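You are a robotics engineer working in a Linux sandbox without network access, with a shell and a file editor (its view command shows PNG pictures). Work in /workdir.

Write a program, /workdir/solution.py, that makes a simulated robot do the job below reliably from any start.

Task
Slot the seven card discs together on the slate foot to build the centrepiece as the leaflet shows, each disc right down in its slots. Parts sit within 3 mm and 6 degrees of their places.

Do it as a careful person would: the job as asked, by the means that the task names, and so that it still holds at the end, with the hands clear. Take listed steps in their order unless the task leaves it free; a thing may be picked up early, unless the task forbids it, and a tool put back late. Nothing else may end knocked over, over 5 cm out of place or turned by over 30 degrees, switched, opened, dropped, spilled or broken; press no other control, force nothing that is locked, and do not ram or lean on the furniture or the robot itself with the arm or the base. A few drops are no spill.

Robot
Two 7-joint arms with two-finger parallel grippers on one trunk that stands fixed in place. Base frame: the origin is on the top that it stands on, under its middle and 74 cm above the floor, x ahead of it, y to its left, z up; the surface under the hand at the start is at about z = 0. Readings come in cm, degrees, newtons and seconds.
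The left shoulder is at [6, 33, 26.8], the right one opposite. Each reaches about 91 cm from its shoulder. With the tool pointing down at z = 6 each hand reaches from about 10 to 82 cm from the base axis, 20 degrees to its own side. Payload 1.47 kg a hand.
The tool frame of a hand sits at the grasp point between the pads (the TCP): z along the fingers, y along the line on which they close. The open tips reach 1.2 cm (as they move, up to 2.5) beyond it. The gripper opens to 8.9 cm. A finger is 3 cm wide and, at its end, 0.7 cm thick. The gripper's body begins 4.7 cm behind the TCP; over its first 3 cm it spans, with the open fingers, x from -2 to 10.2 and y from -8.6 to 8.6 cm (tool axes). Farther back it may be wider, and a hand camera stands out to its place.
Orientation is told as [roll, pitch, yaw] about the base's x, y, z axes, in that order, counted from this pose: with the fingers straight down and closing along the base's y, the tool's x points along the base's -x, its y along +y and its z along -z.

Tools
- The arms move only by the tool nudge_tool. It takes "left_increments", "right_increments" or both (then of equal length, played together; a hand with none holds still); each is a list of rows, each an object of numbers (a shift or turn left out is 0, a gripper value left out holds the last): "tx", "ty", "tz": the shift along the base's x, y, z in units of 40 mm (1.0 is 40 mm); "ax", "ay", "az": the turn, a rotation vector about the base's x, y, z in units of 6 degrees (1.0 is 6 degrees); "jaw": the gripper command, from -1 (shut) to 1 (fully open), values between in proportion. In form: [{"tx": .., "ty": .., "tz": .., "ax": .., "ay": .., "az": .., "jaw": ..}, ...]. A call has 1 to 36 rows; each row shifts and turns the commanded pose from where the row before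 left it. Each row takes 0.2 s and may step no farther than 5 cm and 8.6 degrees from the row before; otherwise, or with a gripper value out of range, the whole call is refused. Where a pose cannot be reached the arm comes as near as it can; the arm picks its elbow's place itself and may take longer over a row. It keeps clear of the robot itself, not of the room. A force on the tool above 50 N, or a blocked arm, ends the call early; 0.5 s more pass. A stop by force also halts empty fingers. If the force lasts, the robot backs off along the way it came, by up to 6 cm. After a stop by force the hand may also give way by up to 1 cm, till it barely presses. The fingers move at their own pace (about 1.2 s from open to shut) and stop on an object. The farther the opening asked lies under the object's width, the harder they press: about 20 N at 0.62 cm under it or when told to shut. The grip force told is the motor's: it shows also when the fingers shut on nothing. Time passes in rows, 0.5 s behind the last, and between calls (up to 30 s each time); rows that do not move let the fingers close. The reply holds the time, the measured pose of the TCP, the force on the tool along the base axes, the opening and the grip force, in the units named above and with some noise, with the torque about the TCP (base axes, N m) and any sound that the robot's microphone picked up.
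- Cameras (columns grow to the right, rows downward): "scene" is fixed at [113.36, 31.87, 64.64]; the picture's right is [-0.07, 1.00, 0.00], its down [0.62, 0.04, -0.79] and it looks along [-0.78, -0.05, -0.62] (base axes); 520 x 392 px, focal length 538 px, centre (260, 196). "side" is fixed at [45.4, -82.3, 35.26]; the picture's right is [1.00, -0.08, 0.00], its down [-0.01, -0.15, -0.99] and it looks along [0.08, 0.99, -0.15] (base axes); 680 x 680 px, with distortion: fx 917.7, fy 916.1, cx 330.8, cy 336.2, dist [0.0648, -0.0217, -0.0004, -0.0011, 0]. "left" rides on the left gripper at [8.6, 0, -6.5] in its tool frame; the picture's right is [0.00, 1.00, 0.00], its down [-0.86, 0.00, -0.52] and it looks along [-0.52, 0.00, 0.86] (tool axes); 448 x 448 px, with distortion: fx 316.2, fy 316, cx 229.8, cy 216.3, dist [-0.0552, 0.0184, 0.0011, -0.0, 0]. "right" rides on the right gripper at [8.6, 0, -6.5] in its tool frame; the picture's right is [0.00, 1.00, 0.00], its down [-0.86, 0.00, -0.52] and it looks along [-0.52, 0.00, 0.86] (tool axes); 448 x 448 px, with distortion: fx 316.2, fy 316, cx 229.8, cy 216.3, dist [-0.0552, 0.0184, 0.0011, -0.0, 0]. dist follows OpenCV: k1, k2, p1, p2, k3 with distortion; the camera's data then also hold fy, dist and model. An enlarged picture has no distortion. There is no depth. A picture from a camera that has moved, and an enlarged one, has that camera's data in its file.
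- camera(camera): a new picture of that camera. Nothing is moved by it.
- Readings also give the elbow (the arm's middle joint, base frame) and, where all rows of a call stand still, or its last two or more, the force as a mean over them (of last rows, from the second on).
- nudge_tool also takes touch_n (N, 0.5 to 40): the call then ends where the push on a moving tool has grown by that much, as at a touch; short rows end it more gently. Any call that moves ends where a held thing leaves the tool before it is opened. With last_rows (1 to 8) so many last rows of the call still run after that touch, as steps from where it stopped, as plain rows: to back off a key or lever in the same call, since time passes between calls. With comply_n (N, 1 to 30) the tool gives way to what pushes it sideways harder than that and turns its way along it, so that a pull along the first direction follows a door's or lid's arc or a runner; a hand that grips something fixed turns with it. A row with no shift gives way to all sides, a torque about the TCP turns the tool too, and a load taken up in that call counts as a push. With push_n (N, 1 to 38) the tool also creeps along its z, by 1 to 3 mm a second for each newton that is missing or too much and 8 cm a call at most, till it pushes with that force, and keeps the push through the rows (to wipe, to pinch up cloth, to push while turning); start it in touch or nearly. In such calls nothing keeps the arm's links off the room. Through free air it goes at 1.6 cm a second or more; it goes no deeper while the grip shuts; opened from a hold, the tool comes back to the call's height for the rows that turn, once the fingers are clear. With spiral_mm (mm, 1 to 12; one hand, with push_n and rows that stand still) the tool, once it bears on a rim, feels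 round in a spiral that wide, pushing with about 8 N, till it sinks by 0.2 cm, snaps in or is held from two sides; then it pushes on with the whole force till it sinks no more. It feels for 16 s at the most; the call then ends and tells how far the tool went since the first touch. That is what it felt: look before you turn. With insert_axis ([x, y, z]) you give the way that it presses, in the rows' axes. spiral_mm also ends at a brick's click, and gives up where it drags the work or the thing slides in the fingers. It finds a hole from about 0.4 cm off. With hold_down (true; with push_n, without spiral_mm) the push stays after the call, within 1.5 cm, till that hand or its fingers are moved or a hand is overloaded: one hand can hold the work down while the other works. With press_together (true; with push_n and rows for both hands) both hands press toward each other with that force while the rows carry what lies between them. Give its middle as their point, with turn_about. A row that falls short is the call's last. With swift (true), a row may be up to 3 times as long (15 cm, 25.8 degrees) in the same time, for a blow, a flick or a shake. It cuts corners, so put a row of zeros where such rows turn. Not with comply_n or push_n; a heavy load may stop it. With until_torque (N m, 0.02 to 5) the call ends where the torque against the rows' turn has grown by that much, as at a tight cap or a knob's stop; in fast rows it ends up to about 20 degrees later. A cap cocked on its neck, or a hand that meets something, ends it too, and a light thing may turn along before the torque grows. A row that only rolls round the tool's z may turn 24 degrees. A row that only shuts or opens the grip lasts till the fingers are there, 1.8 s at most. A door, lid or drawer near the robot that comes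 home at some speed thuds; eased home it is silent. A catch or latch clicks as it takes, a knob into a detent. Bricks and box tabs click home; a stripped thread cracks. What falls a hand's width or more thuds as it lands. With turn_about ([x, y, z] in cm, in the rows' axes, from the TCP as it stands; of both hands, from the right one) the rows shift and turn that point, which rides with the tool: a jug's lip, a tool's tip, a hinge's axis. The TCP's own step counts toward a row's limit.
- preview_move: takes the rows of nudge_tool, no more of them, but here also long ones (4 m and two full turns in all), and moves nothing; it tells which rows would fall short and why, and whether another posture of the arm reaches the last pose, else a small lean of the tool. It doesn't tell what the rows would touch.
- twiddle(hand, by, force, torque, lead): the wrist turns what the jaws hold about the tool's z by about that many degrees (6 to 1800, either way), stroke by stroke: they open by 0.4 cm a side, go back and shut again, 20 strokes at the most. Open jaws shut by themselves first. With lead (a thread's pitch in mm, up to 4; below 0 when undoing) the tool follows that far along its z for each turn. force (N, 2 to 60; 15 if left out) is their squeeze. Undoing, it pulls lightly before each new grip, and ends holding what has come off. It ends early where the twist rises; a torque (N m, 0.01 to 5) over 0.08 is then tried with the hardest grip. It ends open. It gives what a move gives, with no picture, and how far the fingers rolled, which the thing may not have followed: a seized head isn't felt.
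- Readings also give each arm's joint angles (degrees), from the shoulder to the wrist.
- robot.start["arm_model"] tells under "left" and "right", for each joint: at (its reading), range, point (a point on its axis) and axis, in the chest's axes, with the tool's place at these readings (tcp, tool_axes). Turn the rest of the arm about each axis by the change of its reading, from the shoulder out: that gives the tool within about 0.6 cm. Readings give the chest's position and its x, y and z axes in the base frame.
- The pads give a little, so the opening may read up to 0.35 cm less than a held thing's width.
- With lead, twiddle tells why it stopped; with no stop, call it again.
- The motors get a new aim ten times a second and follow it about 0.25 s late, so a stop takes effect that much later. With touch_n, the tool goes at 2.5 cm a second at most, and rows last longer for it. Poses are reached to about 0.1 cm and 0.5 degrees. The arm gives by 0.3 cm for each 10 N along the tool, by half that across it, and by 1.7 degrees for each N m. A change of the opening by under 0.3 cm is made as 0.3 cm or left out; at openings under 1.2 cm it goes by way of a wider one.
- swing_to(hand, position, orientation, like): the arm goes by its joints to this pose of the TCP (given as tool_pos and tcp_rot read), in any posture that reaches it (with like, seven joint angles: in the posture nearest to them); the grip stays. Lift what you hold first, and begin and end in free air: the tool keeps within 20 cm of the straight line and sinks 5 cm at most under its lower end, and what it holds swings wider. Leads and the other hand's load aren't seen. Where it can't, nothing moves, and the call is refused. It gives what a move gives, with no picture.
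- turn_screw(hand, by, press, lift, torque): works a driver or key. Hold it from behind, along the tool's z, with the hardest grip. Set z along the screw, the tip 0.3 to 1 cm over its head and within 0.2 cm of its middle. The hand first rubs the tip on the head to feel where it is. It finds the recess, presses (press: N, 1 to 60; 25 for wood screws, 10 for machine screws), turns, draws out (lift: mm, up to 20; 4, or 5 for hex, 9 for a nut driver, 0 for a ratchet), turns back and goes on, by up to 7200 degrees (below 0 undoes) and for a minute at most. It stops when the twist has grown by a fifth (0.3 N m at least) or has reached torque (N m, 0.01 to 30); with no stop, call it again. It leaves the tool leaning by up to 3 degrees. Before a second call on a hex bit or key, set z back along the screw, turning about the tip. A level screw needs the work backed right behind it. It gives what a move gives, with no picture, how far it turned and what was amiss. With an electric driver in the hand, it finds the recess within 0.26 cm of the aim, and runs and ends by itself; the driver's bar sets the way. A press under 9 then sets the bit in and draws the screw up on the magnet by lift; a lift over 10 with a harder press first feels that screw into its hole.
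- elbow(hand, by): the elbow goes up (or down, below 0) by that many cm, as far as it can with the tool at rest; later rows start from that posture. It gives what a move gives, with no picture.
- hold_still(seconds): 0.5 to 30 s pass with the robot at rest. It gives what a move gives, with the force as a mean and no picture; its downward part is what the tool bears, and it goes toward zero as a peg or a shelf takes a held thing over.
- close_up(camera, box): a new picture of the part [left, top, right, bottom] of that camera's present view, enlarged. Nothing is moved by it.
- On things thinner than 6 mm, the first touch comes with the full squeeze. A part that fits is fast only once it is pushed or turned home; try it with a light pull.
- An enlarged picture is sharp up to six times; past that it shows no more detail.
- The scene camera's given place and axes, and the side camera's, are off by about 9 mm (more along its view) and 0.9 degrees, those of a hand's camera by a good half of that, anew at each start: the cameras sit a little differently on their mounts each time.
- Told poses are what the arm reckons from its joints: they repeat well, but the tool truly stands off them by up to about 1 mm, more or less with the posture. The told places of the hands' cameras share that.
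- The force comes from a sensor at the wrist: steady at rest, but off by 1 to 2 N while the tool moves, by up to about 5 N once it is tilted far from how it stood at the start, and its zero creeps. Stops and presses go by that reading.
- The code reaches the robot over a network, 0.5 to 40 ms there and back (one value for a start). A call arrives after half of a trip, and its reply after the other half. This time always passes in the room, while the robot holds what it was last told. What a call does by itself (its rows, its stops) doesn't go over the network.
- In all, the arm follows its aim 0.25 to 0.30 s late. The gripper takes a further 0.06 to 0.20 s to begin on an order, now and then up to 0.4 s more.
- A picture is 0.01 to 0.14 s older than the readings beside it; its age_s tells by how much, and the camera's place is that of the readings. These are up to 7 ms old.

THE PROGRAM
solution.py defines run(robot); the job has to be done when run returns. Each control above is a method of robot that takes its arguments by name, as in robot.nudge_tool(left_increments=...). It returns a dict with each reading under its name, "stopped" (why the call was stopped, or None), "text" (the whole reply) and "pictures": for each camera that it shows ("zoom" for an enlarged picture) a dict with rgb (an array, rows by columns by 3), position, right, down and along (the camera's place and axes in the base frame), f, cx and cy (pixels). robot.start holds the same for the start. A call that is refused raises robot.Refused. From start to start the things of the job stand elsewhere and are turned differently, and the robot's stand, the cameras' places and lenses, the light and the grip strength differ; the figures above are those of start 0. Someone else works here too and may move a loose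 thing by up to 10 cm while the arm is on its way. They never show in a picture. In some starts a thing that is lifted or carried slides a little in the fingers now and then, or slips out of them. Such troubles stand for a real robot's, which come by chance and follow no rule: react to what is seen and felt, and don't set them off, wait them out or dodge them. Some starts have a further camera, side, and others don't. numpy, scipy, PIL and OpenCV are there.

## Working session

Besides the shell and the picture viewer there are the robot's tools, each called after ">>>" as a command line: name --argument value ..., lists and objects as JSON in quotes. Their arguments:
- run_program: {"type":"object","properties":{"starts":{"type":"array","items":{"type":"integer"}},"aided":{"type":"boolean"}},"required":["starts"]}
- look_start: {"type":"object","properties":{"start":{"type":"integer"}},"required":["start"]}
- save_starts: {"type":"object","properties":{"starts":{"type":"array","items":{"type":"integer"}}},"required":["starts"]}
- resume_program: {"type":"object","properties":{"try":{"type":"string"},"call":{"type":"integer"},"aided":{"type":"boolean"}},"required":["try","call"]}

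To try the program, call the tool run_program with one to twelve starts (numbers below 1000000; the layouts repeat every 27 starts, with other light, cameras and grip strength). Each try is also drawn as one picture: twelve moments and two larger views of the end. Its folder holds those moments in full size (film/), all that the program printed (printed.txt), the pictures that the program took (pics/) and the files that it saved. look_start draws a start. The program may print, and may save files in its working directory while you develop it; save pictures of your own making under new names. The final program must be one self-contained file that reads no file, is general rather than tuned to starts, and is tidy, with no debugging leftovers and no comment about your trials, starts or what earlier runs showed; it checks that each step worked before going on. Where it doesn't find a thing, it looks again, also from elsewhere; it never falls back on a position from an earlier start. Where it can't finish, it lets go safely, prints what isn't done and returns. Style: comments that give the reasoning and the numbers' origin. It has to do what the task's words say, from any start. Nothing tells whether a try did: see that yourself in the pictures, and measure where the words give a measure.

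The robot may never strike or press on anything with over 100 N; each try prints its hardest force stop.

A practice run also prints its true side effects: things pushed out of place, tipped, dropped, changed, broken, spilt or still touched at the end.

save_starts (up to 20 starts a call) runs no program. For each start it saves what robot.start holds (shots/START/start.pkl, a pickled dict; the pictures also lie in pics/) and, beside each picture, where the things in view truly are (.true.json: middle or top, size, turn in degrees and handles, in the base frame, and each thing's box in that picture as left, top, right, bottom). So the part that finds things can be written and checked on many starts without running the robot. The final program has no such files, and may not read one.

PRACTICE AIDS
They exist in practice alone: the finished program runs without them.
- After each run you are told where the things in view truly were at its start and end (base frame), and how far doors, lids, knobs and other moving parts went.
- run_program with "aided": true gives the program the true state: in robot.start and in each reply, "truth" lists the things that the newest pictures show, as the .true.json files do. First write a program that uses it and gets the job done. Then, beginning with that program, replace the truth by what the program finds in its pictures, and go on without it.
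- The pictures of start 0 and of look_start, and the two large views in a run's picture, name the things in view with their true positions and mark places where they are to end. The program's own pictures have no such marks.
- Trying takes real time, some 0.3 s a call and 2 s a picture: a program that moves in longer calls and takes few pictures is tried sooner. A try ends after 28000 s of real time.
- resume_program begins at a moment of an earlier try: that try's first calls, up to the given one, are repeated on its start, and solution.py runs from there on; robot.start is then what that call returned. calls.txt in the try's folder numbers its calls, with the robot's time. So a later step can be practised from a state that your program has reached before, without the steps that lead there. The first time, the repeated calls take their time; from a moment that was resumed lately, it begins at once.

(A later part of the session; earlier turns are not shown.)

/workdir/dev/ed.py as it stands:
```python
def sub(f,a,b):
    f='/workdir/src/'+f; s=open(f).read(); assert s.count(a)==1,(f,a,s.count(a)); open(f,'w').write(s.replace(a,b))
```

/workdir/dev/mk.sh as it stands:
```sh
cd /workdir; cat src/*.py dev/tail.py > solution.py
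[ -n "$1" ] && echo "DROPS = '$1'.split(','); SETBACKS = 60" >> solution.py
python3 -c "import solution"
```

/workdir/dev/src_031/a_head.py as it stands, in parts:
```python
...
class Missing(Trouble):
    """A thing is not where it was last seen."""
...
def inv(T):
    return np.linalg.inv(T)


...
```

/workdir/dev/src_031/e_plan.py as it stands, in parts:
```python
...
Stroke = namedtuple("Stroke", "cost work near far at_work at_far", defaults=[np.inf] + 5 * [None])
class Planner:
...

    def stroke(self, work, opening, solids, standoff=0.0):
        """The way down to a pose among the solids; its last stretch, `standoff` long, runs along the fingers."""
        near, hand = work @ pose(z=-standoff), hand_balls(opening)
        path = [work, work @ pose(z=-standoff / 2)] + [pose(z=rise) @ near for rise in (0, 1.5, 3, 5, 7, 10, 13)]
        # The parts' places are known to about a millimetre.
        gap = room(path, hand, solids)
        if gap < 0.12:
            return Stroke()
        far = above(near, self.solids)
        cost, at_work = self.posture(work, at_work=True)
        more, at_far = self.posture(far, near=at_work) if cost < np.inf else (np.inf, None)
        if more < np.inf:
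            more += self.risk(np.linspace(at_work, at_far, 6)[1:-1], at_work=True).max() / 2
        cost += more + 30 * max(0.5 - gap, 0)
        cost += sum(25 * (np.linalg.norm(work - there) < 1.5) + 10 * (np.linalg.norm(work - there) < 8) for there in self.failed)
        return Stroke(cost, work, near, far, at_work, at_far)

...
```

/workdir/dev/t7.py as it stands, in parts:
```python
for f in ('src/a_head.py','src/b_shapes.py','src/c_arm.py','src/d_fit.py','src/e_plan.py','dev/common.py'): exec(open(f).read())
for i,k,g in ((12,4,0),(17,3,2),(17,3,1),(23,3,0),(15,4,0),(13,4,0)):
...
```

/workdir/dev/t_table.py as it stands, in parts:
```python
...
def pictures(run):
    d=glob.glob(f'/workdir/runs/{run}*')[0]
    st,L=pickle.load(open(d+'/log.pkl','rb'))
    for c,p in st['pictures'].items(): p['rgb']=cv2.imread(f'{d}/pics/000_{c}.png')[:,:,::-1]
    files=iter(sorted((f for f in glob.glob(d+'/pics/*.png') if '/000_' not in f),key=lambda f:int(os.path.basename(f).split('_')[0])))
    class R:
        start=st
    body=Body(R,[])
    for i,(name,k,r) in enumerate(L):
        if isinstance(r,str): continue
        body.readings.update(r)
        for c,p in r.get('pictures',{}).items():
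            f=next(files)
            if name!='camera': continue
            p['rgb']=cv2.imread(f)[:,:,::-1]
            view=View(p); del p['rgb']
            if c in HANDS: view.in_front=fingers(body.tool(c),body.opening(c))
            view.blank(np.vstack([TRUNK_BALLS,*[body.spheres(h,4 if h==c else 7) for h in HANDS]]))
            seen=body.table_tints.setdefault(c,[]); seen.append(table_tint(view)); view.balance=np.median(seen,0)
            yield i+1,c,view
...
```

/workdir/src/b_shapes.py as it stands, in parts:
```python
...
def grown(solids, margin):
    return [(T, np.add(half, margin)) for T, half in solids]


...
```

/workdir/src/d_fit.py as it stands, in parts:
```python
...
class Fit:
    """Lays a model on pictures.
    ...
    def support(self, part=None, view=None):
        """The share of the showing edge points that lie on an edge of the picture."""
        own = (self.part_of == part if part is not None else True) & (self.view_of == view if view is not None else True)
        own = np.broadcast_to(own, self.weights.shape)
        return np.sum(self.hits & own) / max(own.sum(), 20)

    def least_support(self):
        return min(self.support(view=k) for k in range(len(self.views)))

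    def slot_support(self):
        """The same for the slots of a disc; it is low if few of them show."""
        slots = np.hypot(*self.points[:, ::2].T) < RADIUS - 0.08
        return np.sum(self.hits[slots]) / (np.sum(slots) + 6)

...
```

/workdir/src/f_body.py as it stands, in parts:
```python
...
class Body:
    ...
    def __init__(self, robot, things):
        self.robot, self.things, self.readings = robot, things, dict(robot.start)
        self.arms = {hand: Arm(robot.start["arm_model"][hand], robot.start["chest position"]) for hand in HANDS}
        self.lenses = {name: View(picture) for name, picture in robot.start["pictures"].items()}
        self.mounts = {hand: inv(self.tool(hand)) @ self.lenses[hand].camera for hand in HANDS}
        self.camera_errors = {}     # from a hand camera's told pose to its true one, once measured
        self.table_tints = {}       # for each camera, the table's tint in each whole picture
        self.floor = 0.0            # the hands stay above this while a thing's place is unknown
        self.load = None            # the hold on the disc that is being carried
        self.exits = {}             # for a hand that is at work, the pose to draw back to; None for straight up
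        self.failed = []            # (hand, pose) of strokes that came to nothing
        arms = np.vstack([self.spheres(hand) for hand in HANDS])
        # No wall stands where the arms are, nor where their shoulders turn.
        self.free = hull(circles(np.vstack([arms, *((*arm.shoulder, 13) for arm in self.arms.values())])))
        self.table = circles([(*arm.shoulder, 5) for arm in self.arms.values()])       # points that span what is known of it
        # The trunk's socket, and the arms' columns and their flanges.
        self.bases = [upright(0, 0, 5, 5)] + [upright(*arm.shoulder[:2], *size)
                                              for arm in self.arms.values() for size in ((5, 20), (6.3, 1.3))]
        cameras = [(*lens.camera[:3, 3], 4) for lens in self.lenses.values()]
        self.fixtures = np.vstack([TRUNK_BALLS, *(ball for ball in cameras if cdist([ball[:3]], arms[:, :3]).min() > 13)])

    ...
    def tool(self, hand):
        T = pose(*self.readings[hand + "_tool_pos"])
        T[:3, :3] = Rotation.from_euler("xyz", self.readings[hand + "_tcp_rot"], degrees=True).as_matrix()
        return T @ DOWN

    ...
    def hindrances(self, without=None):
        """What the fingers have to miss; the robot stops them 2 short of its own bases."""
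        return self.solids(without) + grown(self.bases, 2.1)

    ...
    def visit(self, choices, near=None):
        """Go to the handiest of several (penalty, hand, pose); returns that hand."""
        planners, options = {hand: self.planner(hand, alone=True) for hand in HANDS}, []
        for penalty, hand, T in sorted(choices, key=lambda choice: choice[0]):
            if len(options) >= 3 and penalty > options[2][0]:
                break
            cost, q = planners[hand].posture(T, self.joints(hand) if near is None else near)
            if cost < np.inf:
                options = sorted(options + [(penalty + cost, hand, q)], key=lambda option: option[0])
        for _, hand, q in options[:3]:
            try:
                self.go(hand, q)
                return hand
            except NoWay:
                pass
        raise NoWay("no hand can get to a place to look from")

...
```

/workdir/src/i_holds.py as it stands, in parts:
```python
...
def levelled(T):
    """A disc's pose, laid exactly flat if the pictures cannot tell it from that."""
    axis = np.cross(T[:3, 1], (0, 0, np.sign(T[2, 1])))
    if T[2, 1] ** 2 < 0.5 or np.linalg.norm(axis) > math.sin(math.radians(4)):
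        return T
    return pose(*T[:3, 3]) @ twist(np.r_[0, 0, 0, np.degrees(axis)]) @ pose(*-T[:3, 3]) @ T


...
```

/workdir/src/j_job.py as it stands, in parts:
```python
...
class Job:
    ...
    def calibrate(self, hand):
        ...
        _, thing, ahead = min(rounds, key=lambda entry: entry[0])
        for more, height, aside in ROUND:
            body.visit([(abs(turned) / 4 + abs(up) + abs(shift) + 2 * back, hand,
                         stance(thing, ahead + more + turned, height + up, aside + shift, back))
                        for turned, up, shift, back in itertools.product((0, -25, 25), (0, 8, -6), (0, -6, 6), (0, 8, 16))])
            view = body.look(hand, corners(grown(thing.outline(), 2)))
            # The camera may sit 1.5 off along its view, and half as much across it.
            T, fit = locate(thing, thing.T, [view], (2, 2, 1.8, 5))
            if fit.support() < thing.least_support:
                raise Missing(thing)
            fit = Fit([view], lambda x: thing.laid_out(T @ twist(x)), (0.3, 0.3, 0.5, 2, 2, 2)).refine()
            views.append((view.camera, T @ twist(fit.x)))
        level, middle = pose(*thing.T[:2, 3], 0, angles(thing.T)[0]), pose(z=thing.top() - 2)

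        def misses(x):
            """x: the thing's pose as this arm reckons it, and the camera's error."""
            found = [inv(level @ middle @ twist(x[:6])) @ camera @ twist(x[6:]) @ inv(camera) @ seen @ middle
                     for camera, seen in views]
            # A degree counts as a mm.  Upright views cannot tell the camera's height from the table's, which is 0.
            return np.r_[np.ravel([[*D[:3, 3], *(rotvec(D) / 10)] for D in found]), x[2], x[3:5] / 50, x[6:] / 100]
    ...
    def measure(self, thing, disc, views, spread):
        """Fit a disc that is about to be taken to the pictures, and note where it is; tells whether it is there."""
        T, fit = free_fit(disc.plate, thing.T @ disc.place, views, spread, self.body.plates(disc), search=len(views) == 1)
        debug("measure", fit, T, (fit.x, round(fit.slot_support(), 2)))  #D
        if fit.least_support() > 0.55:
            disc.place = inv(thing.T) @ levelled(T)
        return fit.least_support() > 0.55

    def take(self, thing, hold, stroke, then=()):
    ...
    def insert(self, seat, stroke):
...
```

View /workdir/view/a.jpg

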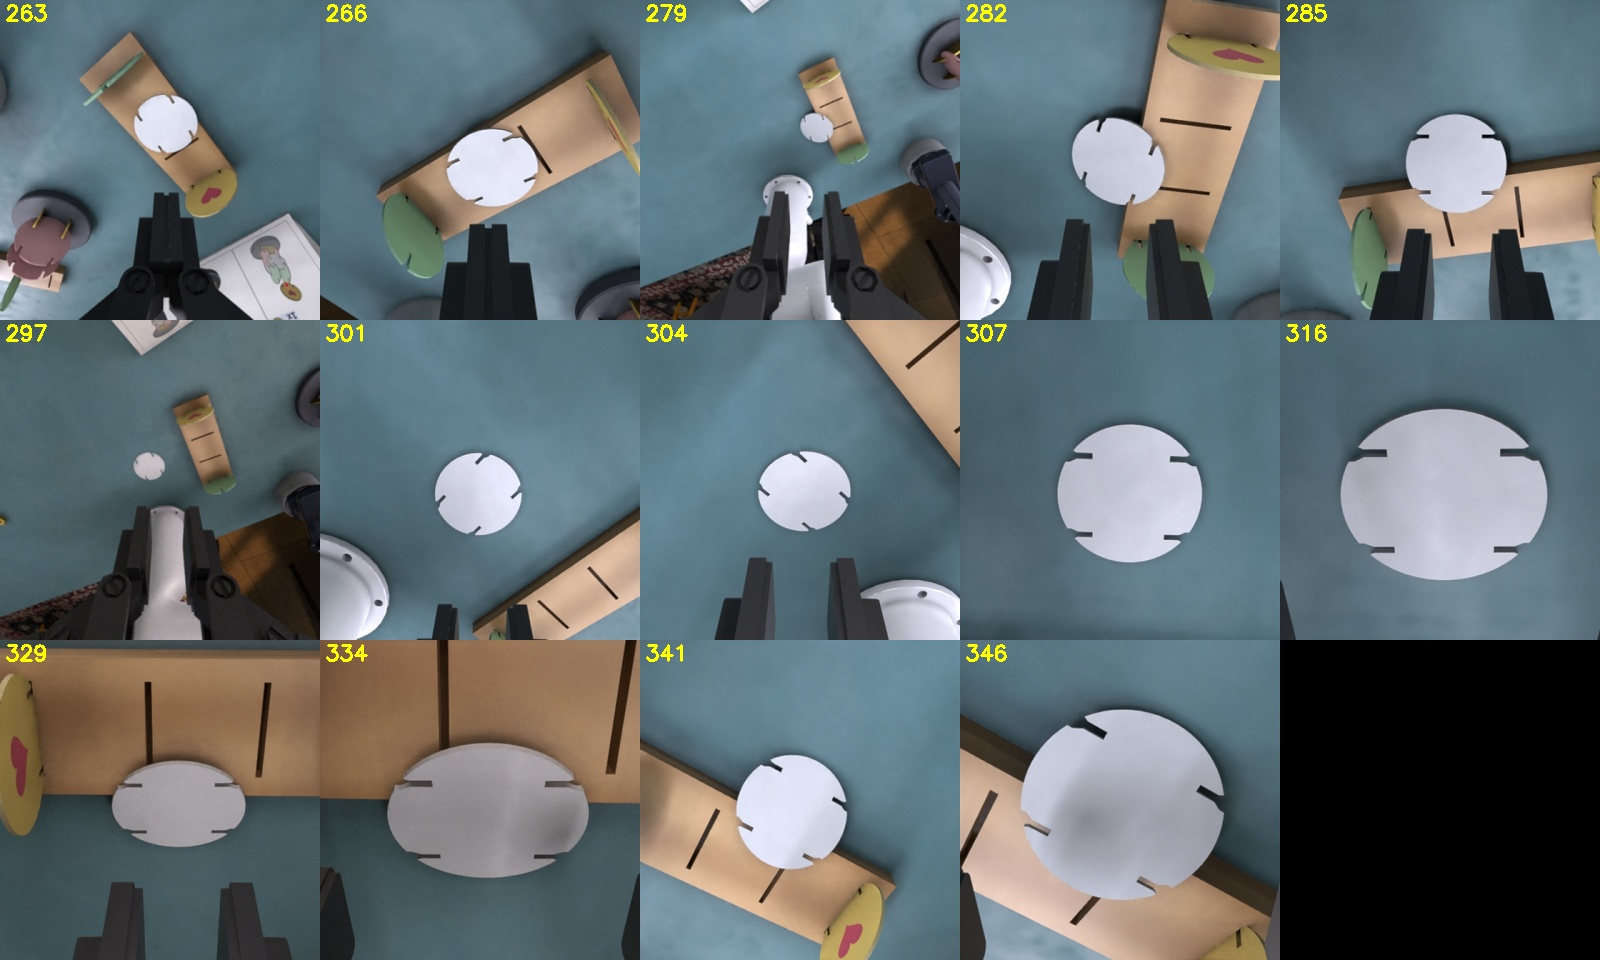

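```bash
cd /workdir; python3 - <<'EOF'
import sys,re; sys.path.insert(0,'dev')
from ed import sub
sub('f_body.py','grown(self.bases, 2.1)','grown(self.bases, 2.2)')
sub('e_plan.py','''        cost += more + 30 * max(0.5 - gap, 0)
        cost += sum(25 * (np.linalg.norm(work - there) < 1.5) + 10 * (np.linalg.norm(work - there) < 8) for there in self.failed)
        return Stroke(cost, work, near, far, at_work, at_far)''','''        return Stroke(cost + more + 30 * max(0.5 - gap, 0) + self.discredit(work), work, near, far, at_work, at_far)''')
sub('e_plan.py','''    def stroke(self, work''','''    def discredit(self, T):
        """What a pose costs for being like those that have failed."""
        return sum(25 * (np.linalg.norm(T - there) < 1.5) + 10 * (np.linalg.norm(T - there) < 8) for there in self.failed)

    def stroke(self, work''')
sub('f_body.py','options + [(penalty + cost, hand, q)]','options + [(penalty + cost + planners[hand].discredit(T), hand, q)]')
sub('f_body.py','# (hand, pose) of strokes that came to nothing','# (hand, pose) of strokes and looks that came to nothing')
sub('j_job.py','''            if fit.support() < thing.least_support:
                raise Missing(thing)
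            fit = Fit([view]''','''            if fit.support() < thing.least_support:
                body.failed.append((hand, body.tool(hand)))
                raise Missing(thing)
            fit = Fit([view]''')
sub('j_job.py','''        if fit.least_support() > 0.55:
            disc.place = inv(thing.T) @ levelled(T)
        return fit.least_support() > 0.55
''','''        # A loose disc may also have been spun since it was last seen.
        there = fit.least_support() > 0.55 and (thing in self.racks or fit.slot_support() > 0.45)
        if there:
            disc.place = inv(thing.T) @ levelled(T)
        return there
''')
EOF
sed -i 's/SETBACKS = 60/SETBACKS = 36/' dev/mk.sh; sed -i 's/view.blank(np.vstack(\[TRUNK_BALLS,\*\[body.spheres(h,4 if h==c else 7) for h in HANDS\]\]))/view.blank(np.vstack([TRUNK_BALLS,*[body.spheres(h,4 if h==c else 7) for h in HANDS]]),body.bases)/' dev/t_table.py; sh dev/mk.sh rack,swing,tower; cat dev/ck.py
```

```text
"""python3 dev/ck.py RUN : unusual lines in the replies, and the least margin to the table's outline"""
import sys,pickle,glob,re,numpy as np
for d in sorted(x for p in sys.argv[1:] for x in glob.glob(f'/workdir/runs/{p}*')):
    st,L=pickle.load(open(d+'/log.pkl','rb')); out=[]; F=0; ref=0
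    for i,(n,k,r) in enumerate(L):
        if isinstance(r,str): ref+=1; continue
        for line in r['text'].split('\n'):
            if re.search('leant|blocked|would meet|sound|thud|heard|left the tool|force',line) and not re.match(r'\w+_(ft_force|grip_force)',line) and 'mean' not in line and 'as much as was asked' not in line: out.append((i+1,line[:130]))
        for h in ('left','right'):
            if h+'_ft_force' in r: F=max(F,np.linalg.norm(r[h+'_ft_force']))
    print('##',d[14:],'calls',len(L),'refused',ref,'max force',round(F,1))
    for o in out[:12]: print('   ',*o)
```

>>> run_program --starts '[19,13,10,16]' --aided true

```text
start 19: the program ran to its end; ended at 719 s after 515 calls; force stops 0; side effects: cp green1 is still touched; picture: runs/032_start19/film.png
truly, at the start (base frame, cm): slate foot middle [23.5, -26.4, 2.8], turned -10.0 degrees; slotted disc middle [8.3, -16.5, 4.2], turned -24.0 degrees; slotted disc middle [44.4, -42.1, 4.2], turned -57.0 degrees; slotted disc middle [10.5, -11.5, 4.2], turned -24.0 degrees; slotted disc middle [35.2, -48.2, 4.2], turned -57.0 degrees; slotted disc middle [6.0, -21.5, 4.2], turned -24.0 degrees; slotted disc middle [39.8, -45.1, 4.2], turned -57.0 degrees; slotted disc middle [12.8, -6.5, 4.2], turned -24.0 degrees; leaflet middle [45.6, -12.4, 13.3], turned -46.0 degrees; disc rack middle [39.8, -45.2, 0.8], turned -57.0 degrees; window handle middle [41.4, -97.0, 28.7], turned to 0.0 degrees (shut 0.0, open 90.0)
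truly, at the end (base frame, cm): slate foot middle [23.7, -26.3, 2.8], turned -8.0 degrees; slotted disc middle [25.7, -26.6, 5.6], turned -98.0 degrees; slotted disc middle [21.7, -26.0, 5.6], turned 82.0 degrees; slotted disc middle [24.0, -24.3, 9.2], turned -9.0 degrees; slotted disc middle [23.5, -28.3, 9.2], turned 172.0 degrees; slotted disc middle [5.1, -23.8, 3.7], turned -30.0 degrees; slotted disc middle [25.7, -26.6, 12.8], turned -98.0 degrees; slotted disc middle [12.9, -6.4, 4.2], turned -23.0 degrees; leaflet middle [45.6, -12.4, 13.3], turned -46.0 degrees; disc rack middle [9.7, -14.0, 0.8], turned -23.0 degrees; disc rack middle [39.9, -45.2, 0.8], turned -57.0 degrees
truly, parts that move: window handle turns from 0 (shut) to 90 (open) degrees: 0 at the start, 0 to 0 on the way, 0 at the end
284.1
DEV drop rack grey [ 35.36 -48.11  11.82] call 299
Setback: a grey disc has slipped out of the fingers
DEV at call 301 393.0
DEV drop swing green [ 37.42 -37.28  13.99] call 384
Setback: a green disc has slipped out of the fingers
DEV at call 386 518.2
DEV drop rack green [  6.41 -21.42  11.58] call 484
Setback: a green disc has slipped out of the fingers
DEV at call 486 668.4
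Setback: a green disc was drawn out
DEV at call 505 706.0
Setback: no green disc can be taken hold of
DEV at call 515 718.6
Setback: no green disc can be taken hold of
DEV at call 515 718.6
Setback: no green disc can be taken hold of
DEV at call 515 718.6
Setback: no green disc can be taken hold of
DEV at call 515 718.6
Setback: no green disc can be taken hold of
DEV at call 515 718.6
Setback: no green disc can be taken hold of
DEV at call 515 718.6
Setback: no green disc can be taken hold of
DEV at call 515 718.6
Setback: no green disc can be taken hold of
DEV at call 515 718.6
Setback: no green disc can be taken hold of
DEV at call 515 718.6
Setback: no green disc can be taken hold of
DEV at call 515 718.6
Setback: no green disc can be taken hold of
DEV at call 515 718.6
Setback: no green disc can be taken hold of
DEV at call 515 718.6
Setback: no green disc can be taken hold of
DEV at call 515 718.6
Setback: no green disc can be taken hold of
DEV at call 515 718.6
Setback: no green disc can be taken hold of
DEV at call 515 718.6
Setback: no green disc can be taken hold of
DEV at call 515 718.6
Setback: no green disc can be taken hold of
DEV at call 515 718.6
Setback: no green disc can be taken hold of
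DEV at call 515 718.6
Setback: no green disc can be taken hold of
DEV at call 515 718.6
Setback: no green disc can be taken hold of
DEV at call 515 718.6
Setback: no green disc can be taken hold of
DEV at call 515 718.6
Setback: no green disc can be taken hold of
DEV at call 515 718.6
Setback: no green disc can be taken hold of
DEV at call 515 718.6
Setback: no green disc can be taken hold of
DEV at call 515 718.6
Setback: no green disc can be taken hold of
DEV at call 515 718.6
Setback: no green disc can be taken hold of
DEV at call 515 718.6
Setback: no green disc can be taken hold of
DEV at call 515 718.6
Setback: no green disc can be taken hold of
DEV at call 515 718.6
Setback: no green disc can be taken hold of
DEV at call 515 718.6
Setback: no green disc can be taken hold of
DEV at call 515 718.6
Not done: these discs are not in their slots: green, gold
calls 515 cpu 180

start 13: the program ran to its end; ended at 452 s after 309 calls; force stops 0; side effects: none; picture: runs/032_start13/film.png
truly, at the start (base frame, cm): slate foot middle [16.4, 1.8, 2.8], turned -84.0 degrees; slotted disc middle [16.2, 17.5, 4.2], turned -76.0 degrees; slotted disc middle [27.8, -20.0, 4.2], turned -71.0 degrees; slotted disc middle [21.5, 18.9, 4.2], turned -76.0 degrees; slotted disc middle [17.4, -23.6, 4.2], turned -71.0 degrees; slotted disc middle [10.9, 16.2, 4.2], turned -76.0 degrees; slotted disc middle [22.6, -21.8, 4.2], turned -71.0 degrees; slotted disc middle [26.8, 20.3, 4.2], turned -76.0 degrees; leaflet middle [49.5, 6.5, 13.3], turned -76.0 degrees; disc rack middle [22.7, -21.9, 0.8], turned -71.0 degrees; disc rack middle [18.9, 18.1, 0.8], turned -76.0 degrees
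truly, at the end (base frame, cm): slate foot middle [16.4, 1.8, 2.8], turned -85.0 degrees; slotted disc middle [16.2, 3.8, 5.6], turned 5.0 degrees; slotted disc middle [16.6, -0.2, 5.6], turned 6.0 degrees; slotted disc middle [10.1, -1.9, 1.5], turned -168.0 degrees; slotted disc middle [18.4, 2.0, 9.2], turned -85.0 degrees; slotted disc middle [10.9, 16.2, 4.2], turned -76.0 degrees; slotted disc middle [22.6, -21.8, 4.2], turned -71.0 degrees; slotted disc middle [26.8, 20.3, 4.2], turned -76.0 degrees; disc rack middle [22.7, -21.9, 0.8], turned -71.0 degrees; disc rack middle [18.9, 18.1, 0.8], turned -76.0 degrees; leaflet middle [49.5, 6.5, 13.3], turned -76.0 degrees
2 15.66] call 165
Setback: a pink disc has slipped out of the fingers
DEV at call 167 248.5
DEV drop rack grey [ 17.27 -23.46   7.54] call 246
DEV drop tower grey [14.07  1.99 15.53] call 296
Setback: a grey disc has slipped out of the fingers
DEV at call 298 439.1
Setback: no grey disc can be taken hold of
DEV at call 309 451.6
Setback: no grey disc can be taken hold of
DEV at call 309 451.6
Setback: no grey disc can be taken hold of
DEV at call 309 451.6
Setback: no grey disc can be taken hold of
DEV at call 309 451.6
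Setback: no grey disc can be taken hold of
DEV at call 309 451.6
Setback: no grey disc can be taken hold of
DEV at call 309 451.6
Setback: no grey disc can be taken hold of
DEV at call 309 451.6
Setback: no grey disc can be taken hold of
DEV at call 309 451.6
Setback: no grey disc can be taken hold of
DEV at call 309 451.6
Setback: no grey disc can be taken hold of
DEV at call 309 451.6
Setback: no grey disc can be taken hold of
DEV at call 309 451.6
Setback: no grey disc can be taken hold of
DEV at call 309 451.6
Setback: no grey disc can be taken hold of
DEV at call 309 451.6
Setback: no grey disc can be taken hold of
DEV at call 309 451.6
Setback: no grey disc can be taken hold of
DEV at call 309 451.6
Setback: no grey disc can be taken hold of
DEV at call 309 451.6
Setback: no grey disc can be taken hold of
DEV at call 309 451.6
Setback: no grey disc can be taken hold of
DEV at call 309 451.6
Setback: no grey disc can be taken hold of
DEV at call 309 451.6
Setback: no grey disc can be taken hold of
DEV at call 309 451.6
Setback: no grey disc can be taken hold of
DEV at call 309 451.6
Setback: no grey disc can be taken hold of
DEV at call 309 451.6
Setback: no grey disc can be taken hold of
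DEV at call 309 451.6
Setback: no grey disc can be taken hold of
DEV at call 309 451.6
Setback: no grey disc can be taken hold of
DEV at call 309 451.6
Setback: no grey disc can be taken hold of
DEV at call 309 451.6
Setback: no grey disc can be taken hold of
DEV at call 309 451.6
Setback: no grey disc can be taken hold of
DEV at call 309 451.6
Setback: no grey disc can be taken hold of
DEV at call 309 451.6
Setback: no grey disc can be taken hold of
DEV at call 309 451.6
Setback: no grey disc can be taken hold of
DEV at call 309 451.6
Setback: no grey disc can be taken hold of
DEV at call 309 451.6
Setback: no grey disc can be taken hold of
DEV at call 309 451.6
Not done: these discs are not in their slots: grey, green, green, gold
calls 309 cpu 101

start 10: the program ran to its end; ended at 1256 s after 875 calls; force stops 0; side effects: none; picture: runs/032_start10/film.png
truly, at the start (base frame, cm): slate foot middle [50.9, 25.0, 2.8], turned 66.0 degrees; slotted disc middle [32.9, 11.8, 4.2], turned 44.0 degrees; slotted disc middle [65.6, 48.4, 4.2], turned 19.0 degrees; slotted disc middle [29.1, 15.8, 4.2], turned 44.0 degrees; slotted disc middle [69.1, 38.0, 4.2], turned 19.0 degrees; slotted disc middle [36.7, 7.8, 4.2], turned 44.0 degrees; slotted disc middle [67.4, 43.2, 4.2], turned 19.0 degrees; slotted disc middle [25.3, 19.7, 4.2], turned 44.0 degrees; leaflet middle [40.4, 53.5, 13.3], turned 54.0 degrees; disc rack middle [31.1, 13.9, 0.8], turned 44.0 degrees
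truly, at the end (base frame, cm): slate foot middle [50.9, 25.0, 2.8], turned 66.0 degrees; slotted disc middle [50.1, 23.2, 5.6], turned 156.0 degrees; slotted disc middle [51.7, 26.8, 5.6], turned 156.0 degrees; slotted disc middle [49.1, 25.8, 9.2], turned 67.0 degrees; slotted disc middle [52.7, 24.2, 9.2], turned -114.0 degrees; slotted disc middle [50.1, 23.2, 12.8], turned -24.0 degrees; slotted disc middle [51.7, 26.9, 12.8], turned -24.0 degrees; slotted disc middle [50.9, 25.0, 16.8], turned -113.0 degrees; disc rack middle [67.4, 43.1, 0.8], turned 19.0 degrees; disc rack middle [30.9, 14.1, 0.8], turned 44.0 degrees; leaflet middle [40.4, 53.5, 13.3], turned 54.0 degrees
truly, parts that move: window handle turns from 0 (shut) to 90 (open) degrees: 0 at the start, 0 to 0 on the way, 0 at the end
Setback: the foot is not where it was
DEV at call 40 56.5
Setback: a pink disc has slipped out of the fingers
DEV at call 77 104.6
Setback: a pink disc was drawn out
DEV at call 97 143.2
Setback: a pink disc was drawn out
DEV at call 114 176.4
Setback: the left hand cannot work there
DEV at call 143 212.9
DEV drop tower pink [51.66 26.77  8.94] call 197
Setback: a pink disc has slipped out of the fingers
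DEV at call 199 304.8
DEV drop swing pink [46.75 19.45 15.35] call 228
Setback: a pink disc has slipped out of the fingers
DEV at call 230 348.1
DEV drop tower grey [52.77 24.16 12.63] call 307
Setback: a grey disc has slipped out of the fingers
DEV at call 309 469.0
Setback: a grey disc has slipped out of the fingers
DEV at call 364 550.4
DEV drop rack grey [26.55 17.32 10.15] call 389
Setback: a grey disc is not right down in its slots
DEV at call 460 681.7
DEV drop rack green [67.2  42.48  6.77] call 510
DEV drop swing green [46.62 16.6  17.75] call 550
Setback: a green disc has slipped out of the fingers
DEV at call 552 802.0
DEV drop swing gold [36.38 24.76 16.61] call 605
Setback: a gold disc has slipped out of the fingers
DEV at call 607 879.4
Setback: a gold disc has slipped out of the fingers
DEV at call 631 914.9
Setback: a gold disc has slipped out of the fingers
DEV at call 660 954.1
Setback: a gold disc has slipped out of the fingers
DEV at call 688 992.5
Setback: the fingers did not close on the gold disc
DEV at call 716 1032.2
Setback: a gold disc has slipped out of the fingers
DEV at call 773 1113.2
Setback: a gold disc has slipped out of the fingers
DEV at call 796 1144.3
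DONE 1256.5
calls 875 cpu 173

start 16: the program ran to its end; ended at 234 s after 159 calls; force stops 0; side effects: none; picture: runs/032_start16/film.png
truly, at the start (base frame, cm): slate foot middle [50.2, 31.8, 2.8], turned 71.0 degrees; slotted disc middle [38.8, 21.3, 4.2], turned 62.0 degrees; slotted disc middle [60.5, 46.2, 4.2], turned 44.0 degrees; slotted disc middle [33.9, 23.9, 4.2], turned 62.0 degrees; slotted disc middle [68.1, 38.2, 4.2], turned 44.0 degrees; slotted disc middle [43.6, 18.6, 4.2], turned 62.0 degrees; slotted disc middle [64.3, 42.2, 4.2], turned 44.0 degrees; slotted disc middle [29.1, 26.5, 4.2], turned 62.0 degrees; leaflet middle [32.1, 62.3, 13.3], turned 37.0 degrees; disc rack middle [36.4, 22.7, 0.8], turned 62.0 degrees
truly, at the end (base frame, cm): slate foot middle [50.2, 31.8, 2.8], turned 71.0 degrees; slotted disc middle [47.8, 29.6, 5.4], turned 155.0 degrees; slotted disc middle [49.5, 30.0, 5.6], turned 161.0 degrees; slotted disc middle [33.9, 23.9, 4.2], turned 62.0 degrees; slotted disc middle [68.1, 38.3, 4.2], turned 44.0 degrees; slotted disc middle [43.6, 18.6, 4.2], turned 62.0 degrees; slotted disc middle [64.3, 42.2, 4.2], turned 44.0 degrees; slotted disc middle [29.1, 26.5, 4.2], turned 62.0 degrees; disc rack middle [36.4, 22.7, 0.8], turned 62.0 degrees; disc rack middle [64.4, 42.3, 0.8], turned 44.0 degrees; leaflet middle [32.1, 62.3, 13.3], turned 37.0 degrees
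ck: a pink disc has slipped out of the fingers
DEV at call 53 75.2
DEV drop swing pink [48.   29.06 20.64] call 147
Setback: a pink disc has slipped out of the fingers
DEV at call 149 224.3
Setback: no pink disc can be taken hold of
DEV at call 159 234.4
Setback: no pink disc can be taken hold of
DEV at call 159 234.4
Setback: no pink disc can be taken hold of
DEV at call 159 234.4
Setback: no pink disc can be taken hold of
DEV at call 159 234.4
Setback: no pink disc can be taken hold of
DEV at call 159 234.4
Setback: no pink disc can be taken hold of
DEV at call 159 234.4
Setback: no pink disc can be taken hold of
DEV at call 159 234.4
Setback: no pink disc can be taken hold of
DEV at call 159 234.4
Setback: no pink disc can be taken hold of
DEV at call 159 234.4
Setback: no pink disc can be taken hold of
DEV at call 159 234.4
Setback: no pink disc can be taken hold of
DEV at call 159 234.4
Setback: no pink disc can be taken hold of
DEV at call 159 234.4
Setback: no pink disc can be taken hold of
DEV at call 159 234.4
Setback: no pink disc can be taken hold of
DEV at call 159 234.4
Setback: no pink disc can be taken hold of
DEV at call 159 234.4
Setback: no pink disc can be taken hold of
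DEV at call 159 234.4
Setback: no pink disc can be taken hold of
DEV at call 159 234.4
Setback: no pink disc can be taken hold of
DEV at call 159 234.4
Setback: no pink disc can be taken hold of
DEV at call 159 234.4
Setback: no pink disc can be taken hold of
DEV at call 159 234.4
Setback: no pink disc can be taken hold of
DEV at call 159 234.4
Setback: no pink disc can be taken hold of
DEV at call 159 234.4
Setback: no pink disc can be taken hold of
DEV at call 159 234.4
Setback: no pink disc can be taken hold of
DEV at call 159 234.4
Setback: no pink disc can be taken hold of
DEV at call 159 234.4
Setback: no pink disc can be taken hold of
DEV at call 159 234.4
Setback: no pink disc can be taken hold of
DEV at call 159 234.4
Setback: no pink disc can be taken hold of
DEV at call 159 234.4
Setback: no pink disc can be taken hold of
DEV at call 159 234.4
Setback: no pink disc can be taken hold of
DEV at call 159 234.4
Setback: no pink disc can be taken hold of
DEV at call 159 234.4
Setback: no pink disc can be taken hold of
DEV at call 159 234.4
Setback: no pink disc can be taken hold of
DEV at call 159 234.4
Setback: no pink disc can be taken hold of
DEV at call 159 234.4
Not done: these discs are not in their slots: pink, grey, grey, green, green, gold
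calls 159 cpu 33
```

```bash
cd /workdir && ls && ls src dev && wc -l src/*.py && cat dev/mk.sh
```

```text
dev
old
pics
runs
shots
solution.py
src
start0
view
dev:
aid.py
bot1.py
calls.py
ck.py
common.py
ds1.py
ed.py
exp_sil.py
held.pkl
k0.py
kin.py
lay.py
lib0.py
ls.py
mk.sh
mont.py
pic.py
replay.py
rp.py
slips.py
sm.sh
solution_022.py
solution_026.py
solution_030.py
src_020
src_022
src_026
src_028
src_031
t1.py
t10.py
t11.py
t12.py
t13.py
t14.py
t15.py
t16.py
t2.py
t3.py
t4.py
t5.py
t6.py
t7.py
t8.py
t9.py
t_cal.py
t_carve.py
t_carve2.py
t_collect.py
t_contact.py
t_contact2.py
t_edge.py
t_elbow.py
t_gap.py
t_guard.py
t_inplane.py
t_jam.py
t_links.py
t_loose.py
t_mosaic.py
t_over.py
t_plan.py
t_table.py
t_wall.py
tail.py
tr.py
world.py
x1.py
x2.py
x3.py
x_jam.py

src:
a_head.py
b_shapes.py
c_arm.py
d_fit.py
e_plan.py
f_body.py
g_find.py
h_measure.py
i_holds.py
j_job.py
    99 src/a_head.py
   290 src/b_shapes.py
   127 src/c_arm.py
   205 src/d_fit.py
   173 src/e_plan.py
   306 src/f_body.py
   237 src/g_find.py
   106 src/h_measure.py
   175 src/i_holds.py
   689 src/j_job.py
  2407 total
cd /workdir; cat src/*.py dev/tail.py > solution.py
[ -n "$1" ] && echo "DROPS = '$1'.split(','); SETBACKS = 36" >> solution.py
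python3 -c "import solution"
```

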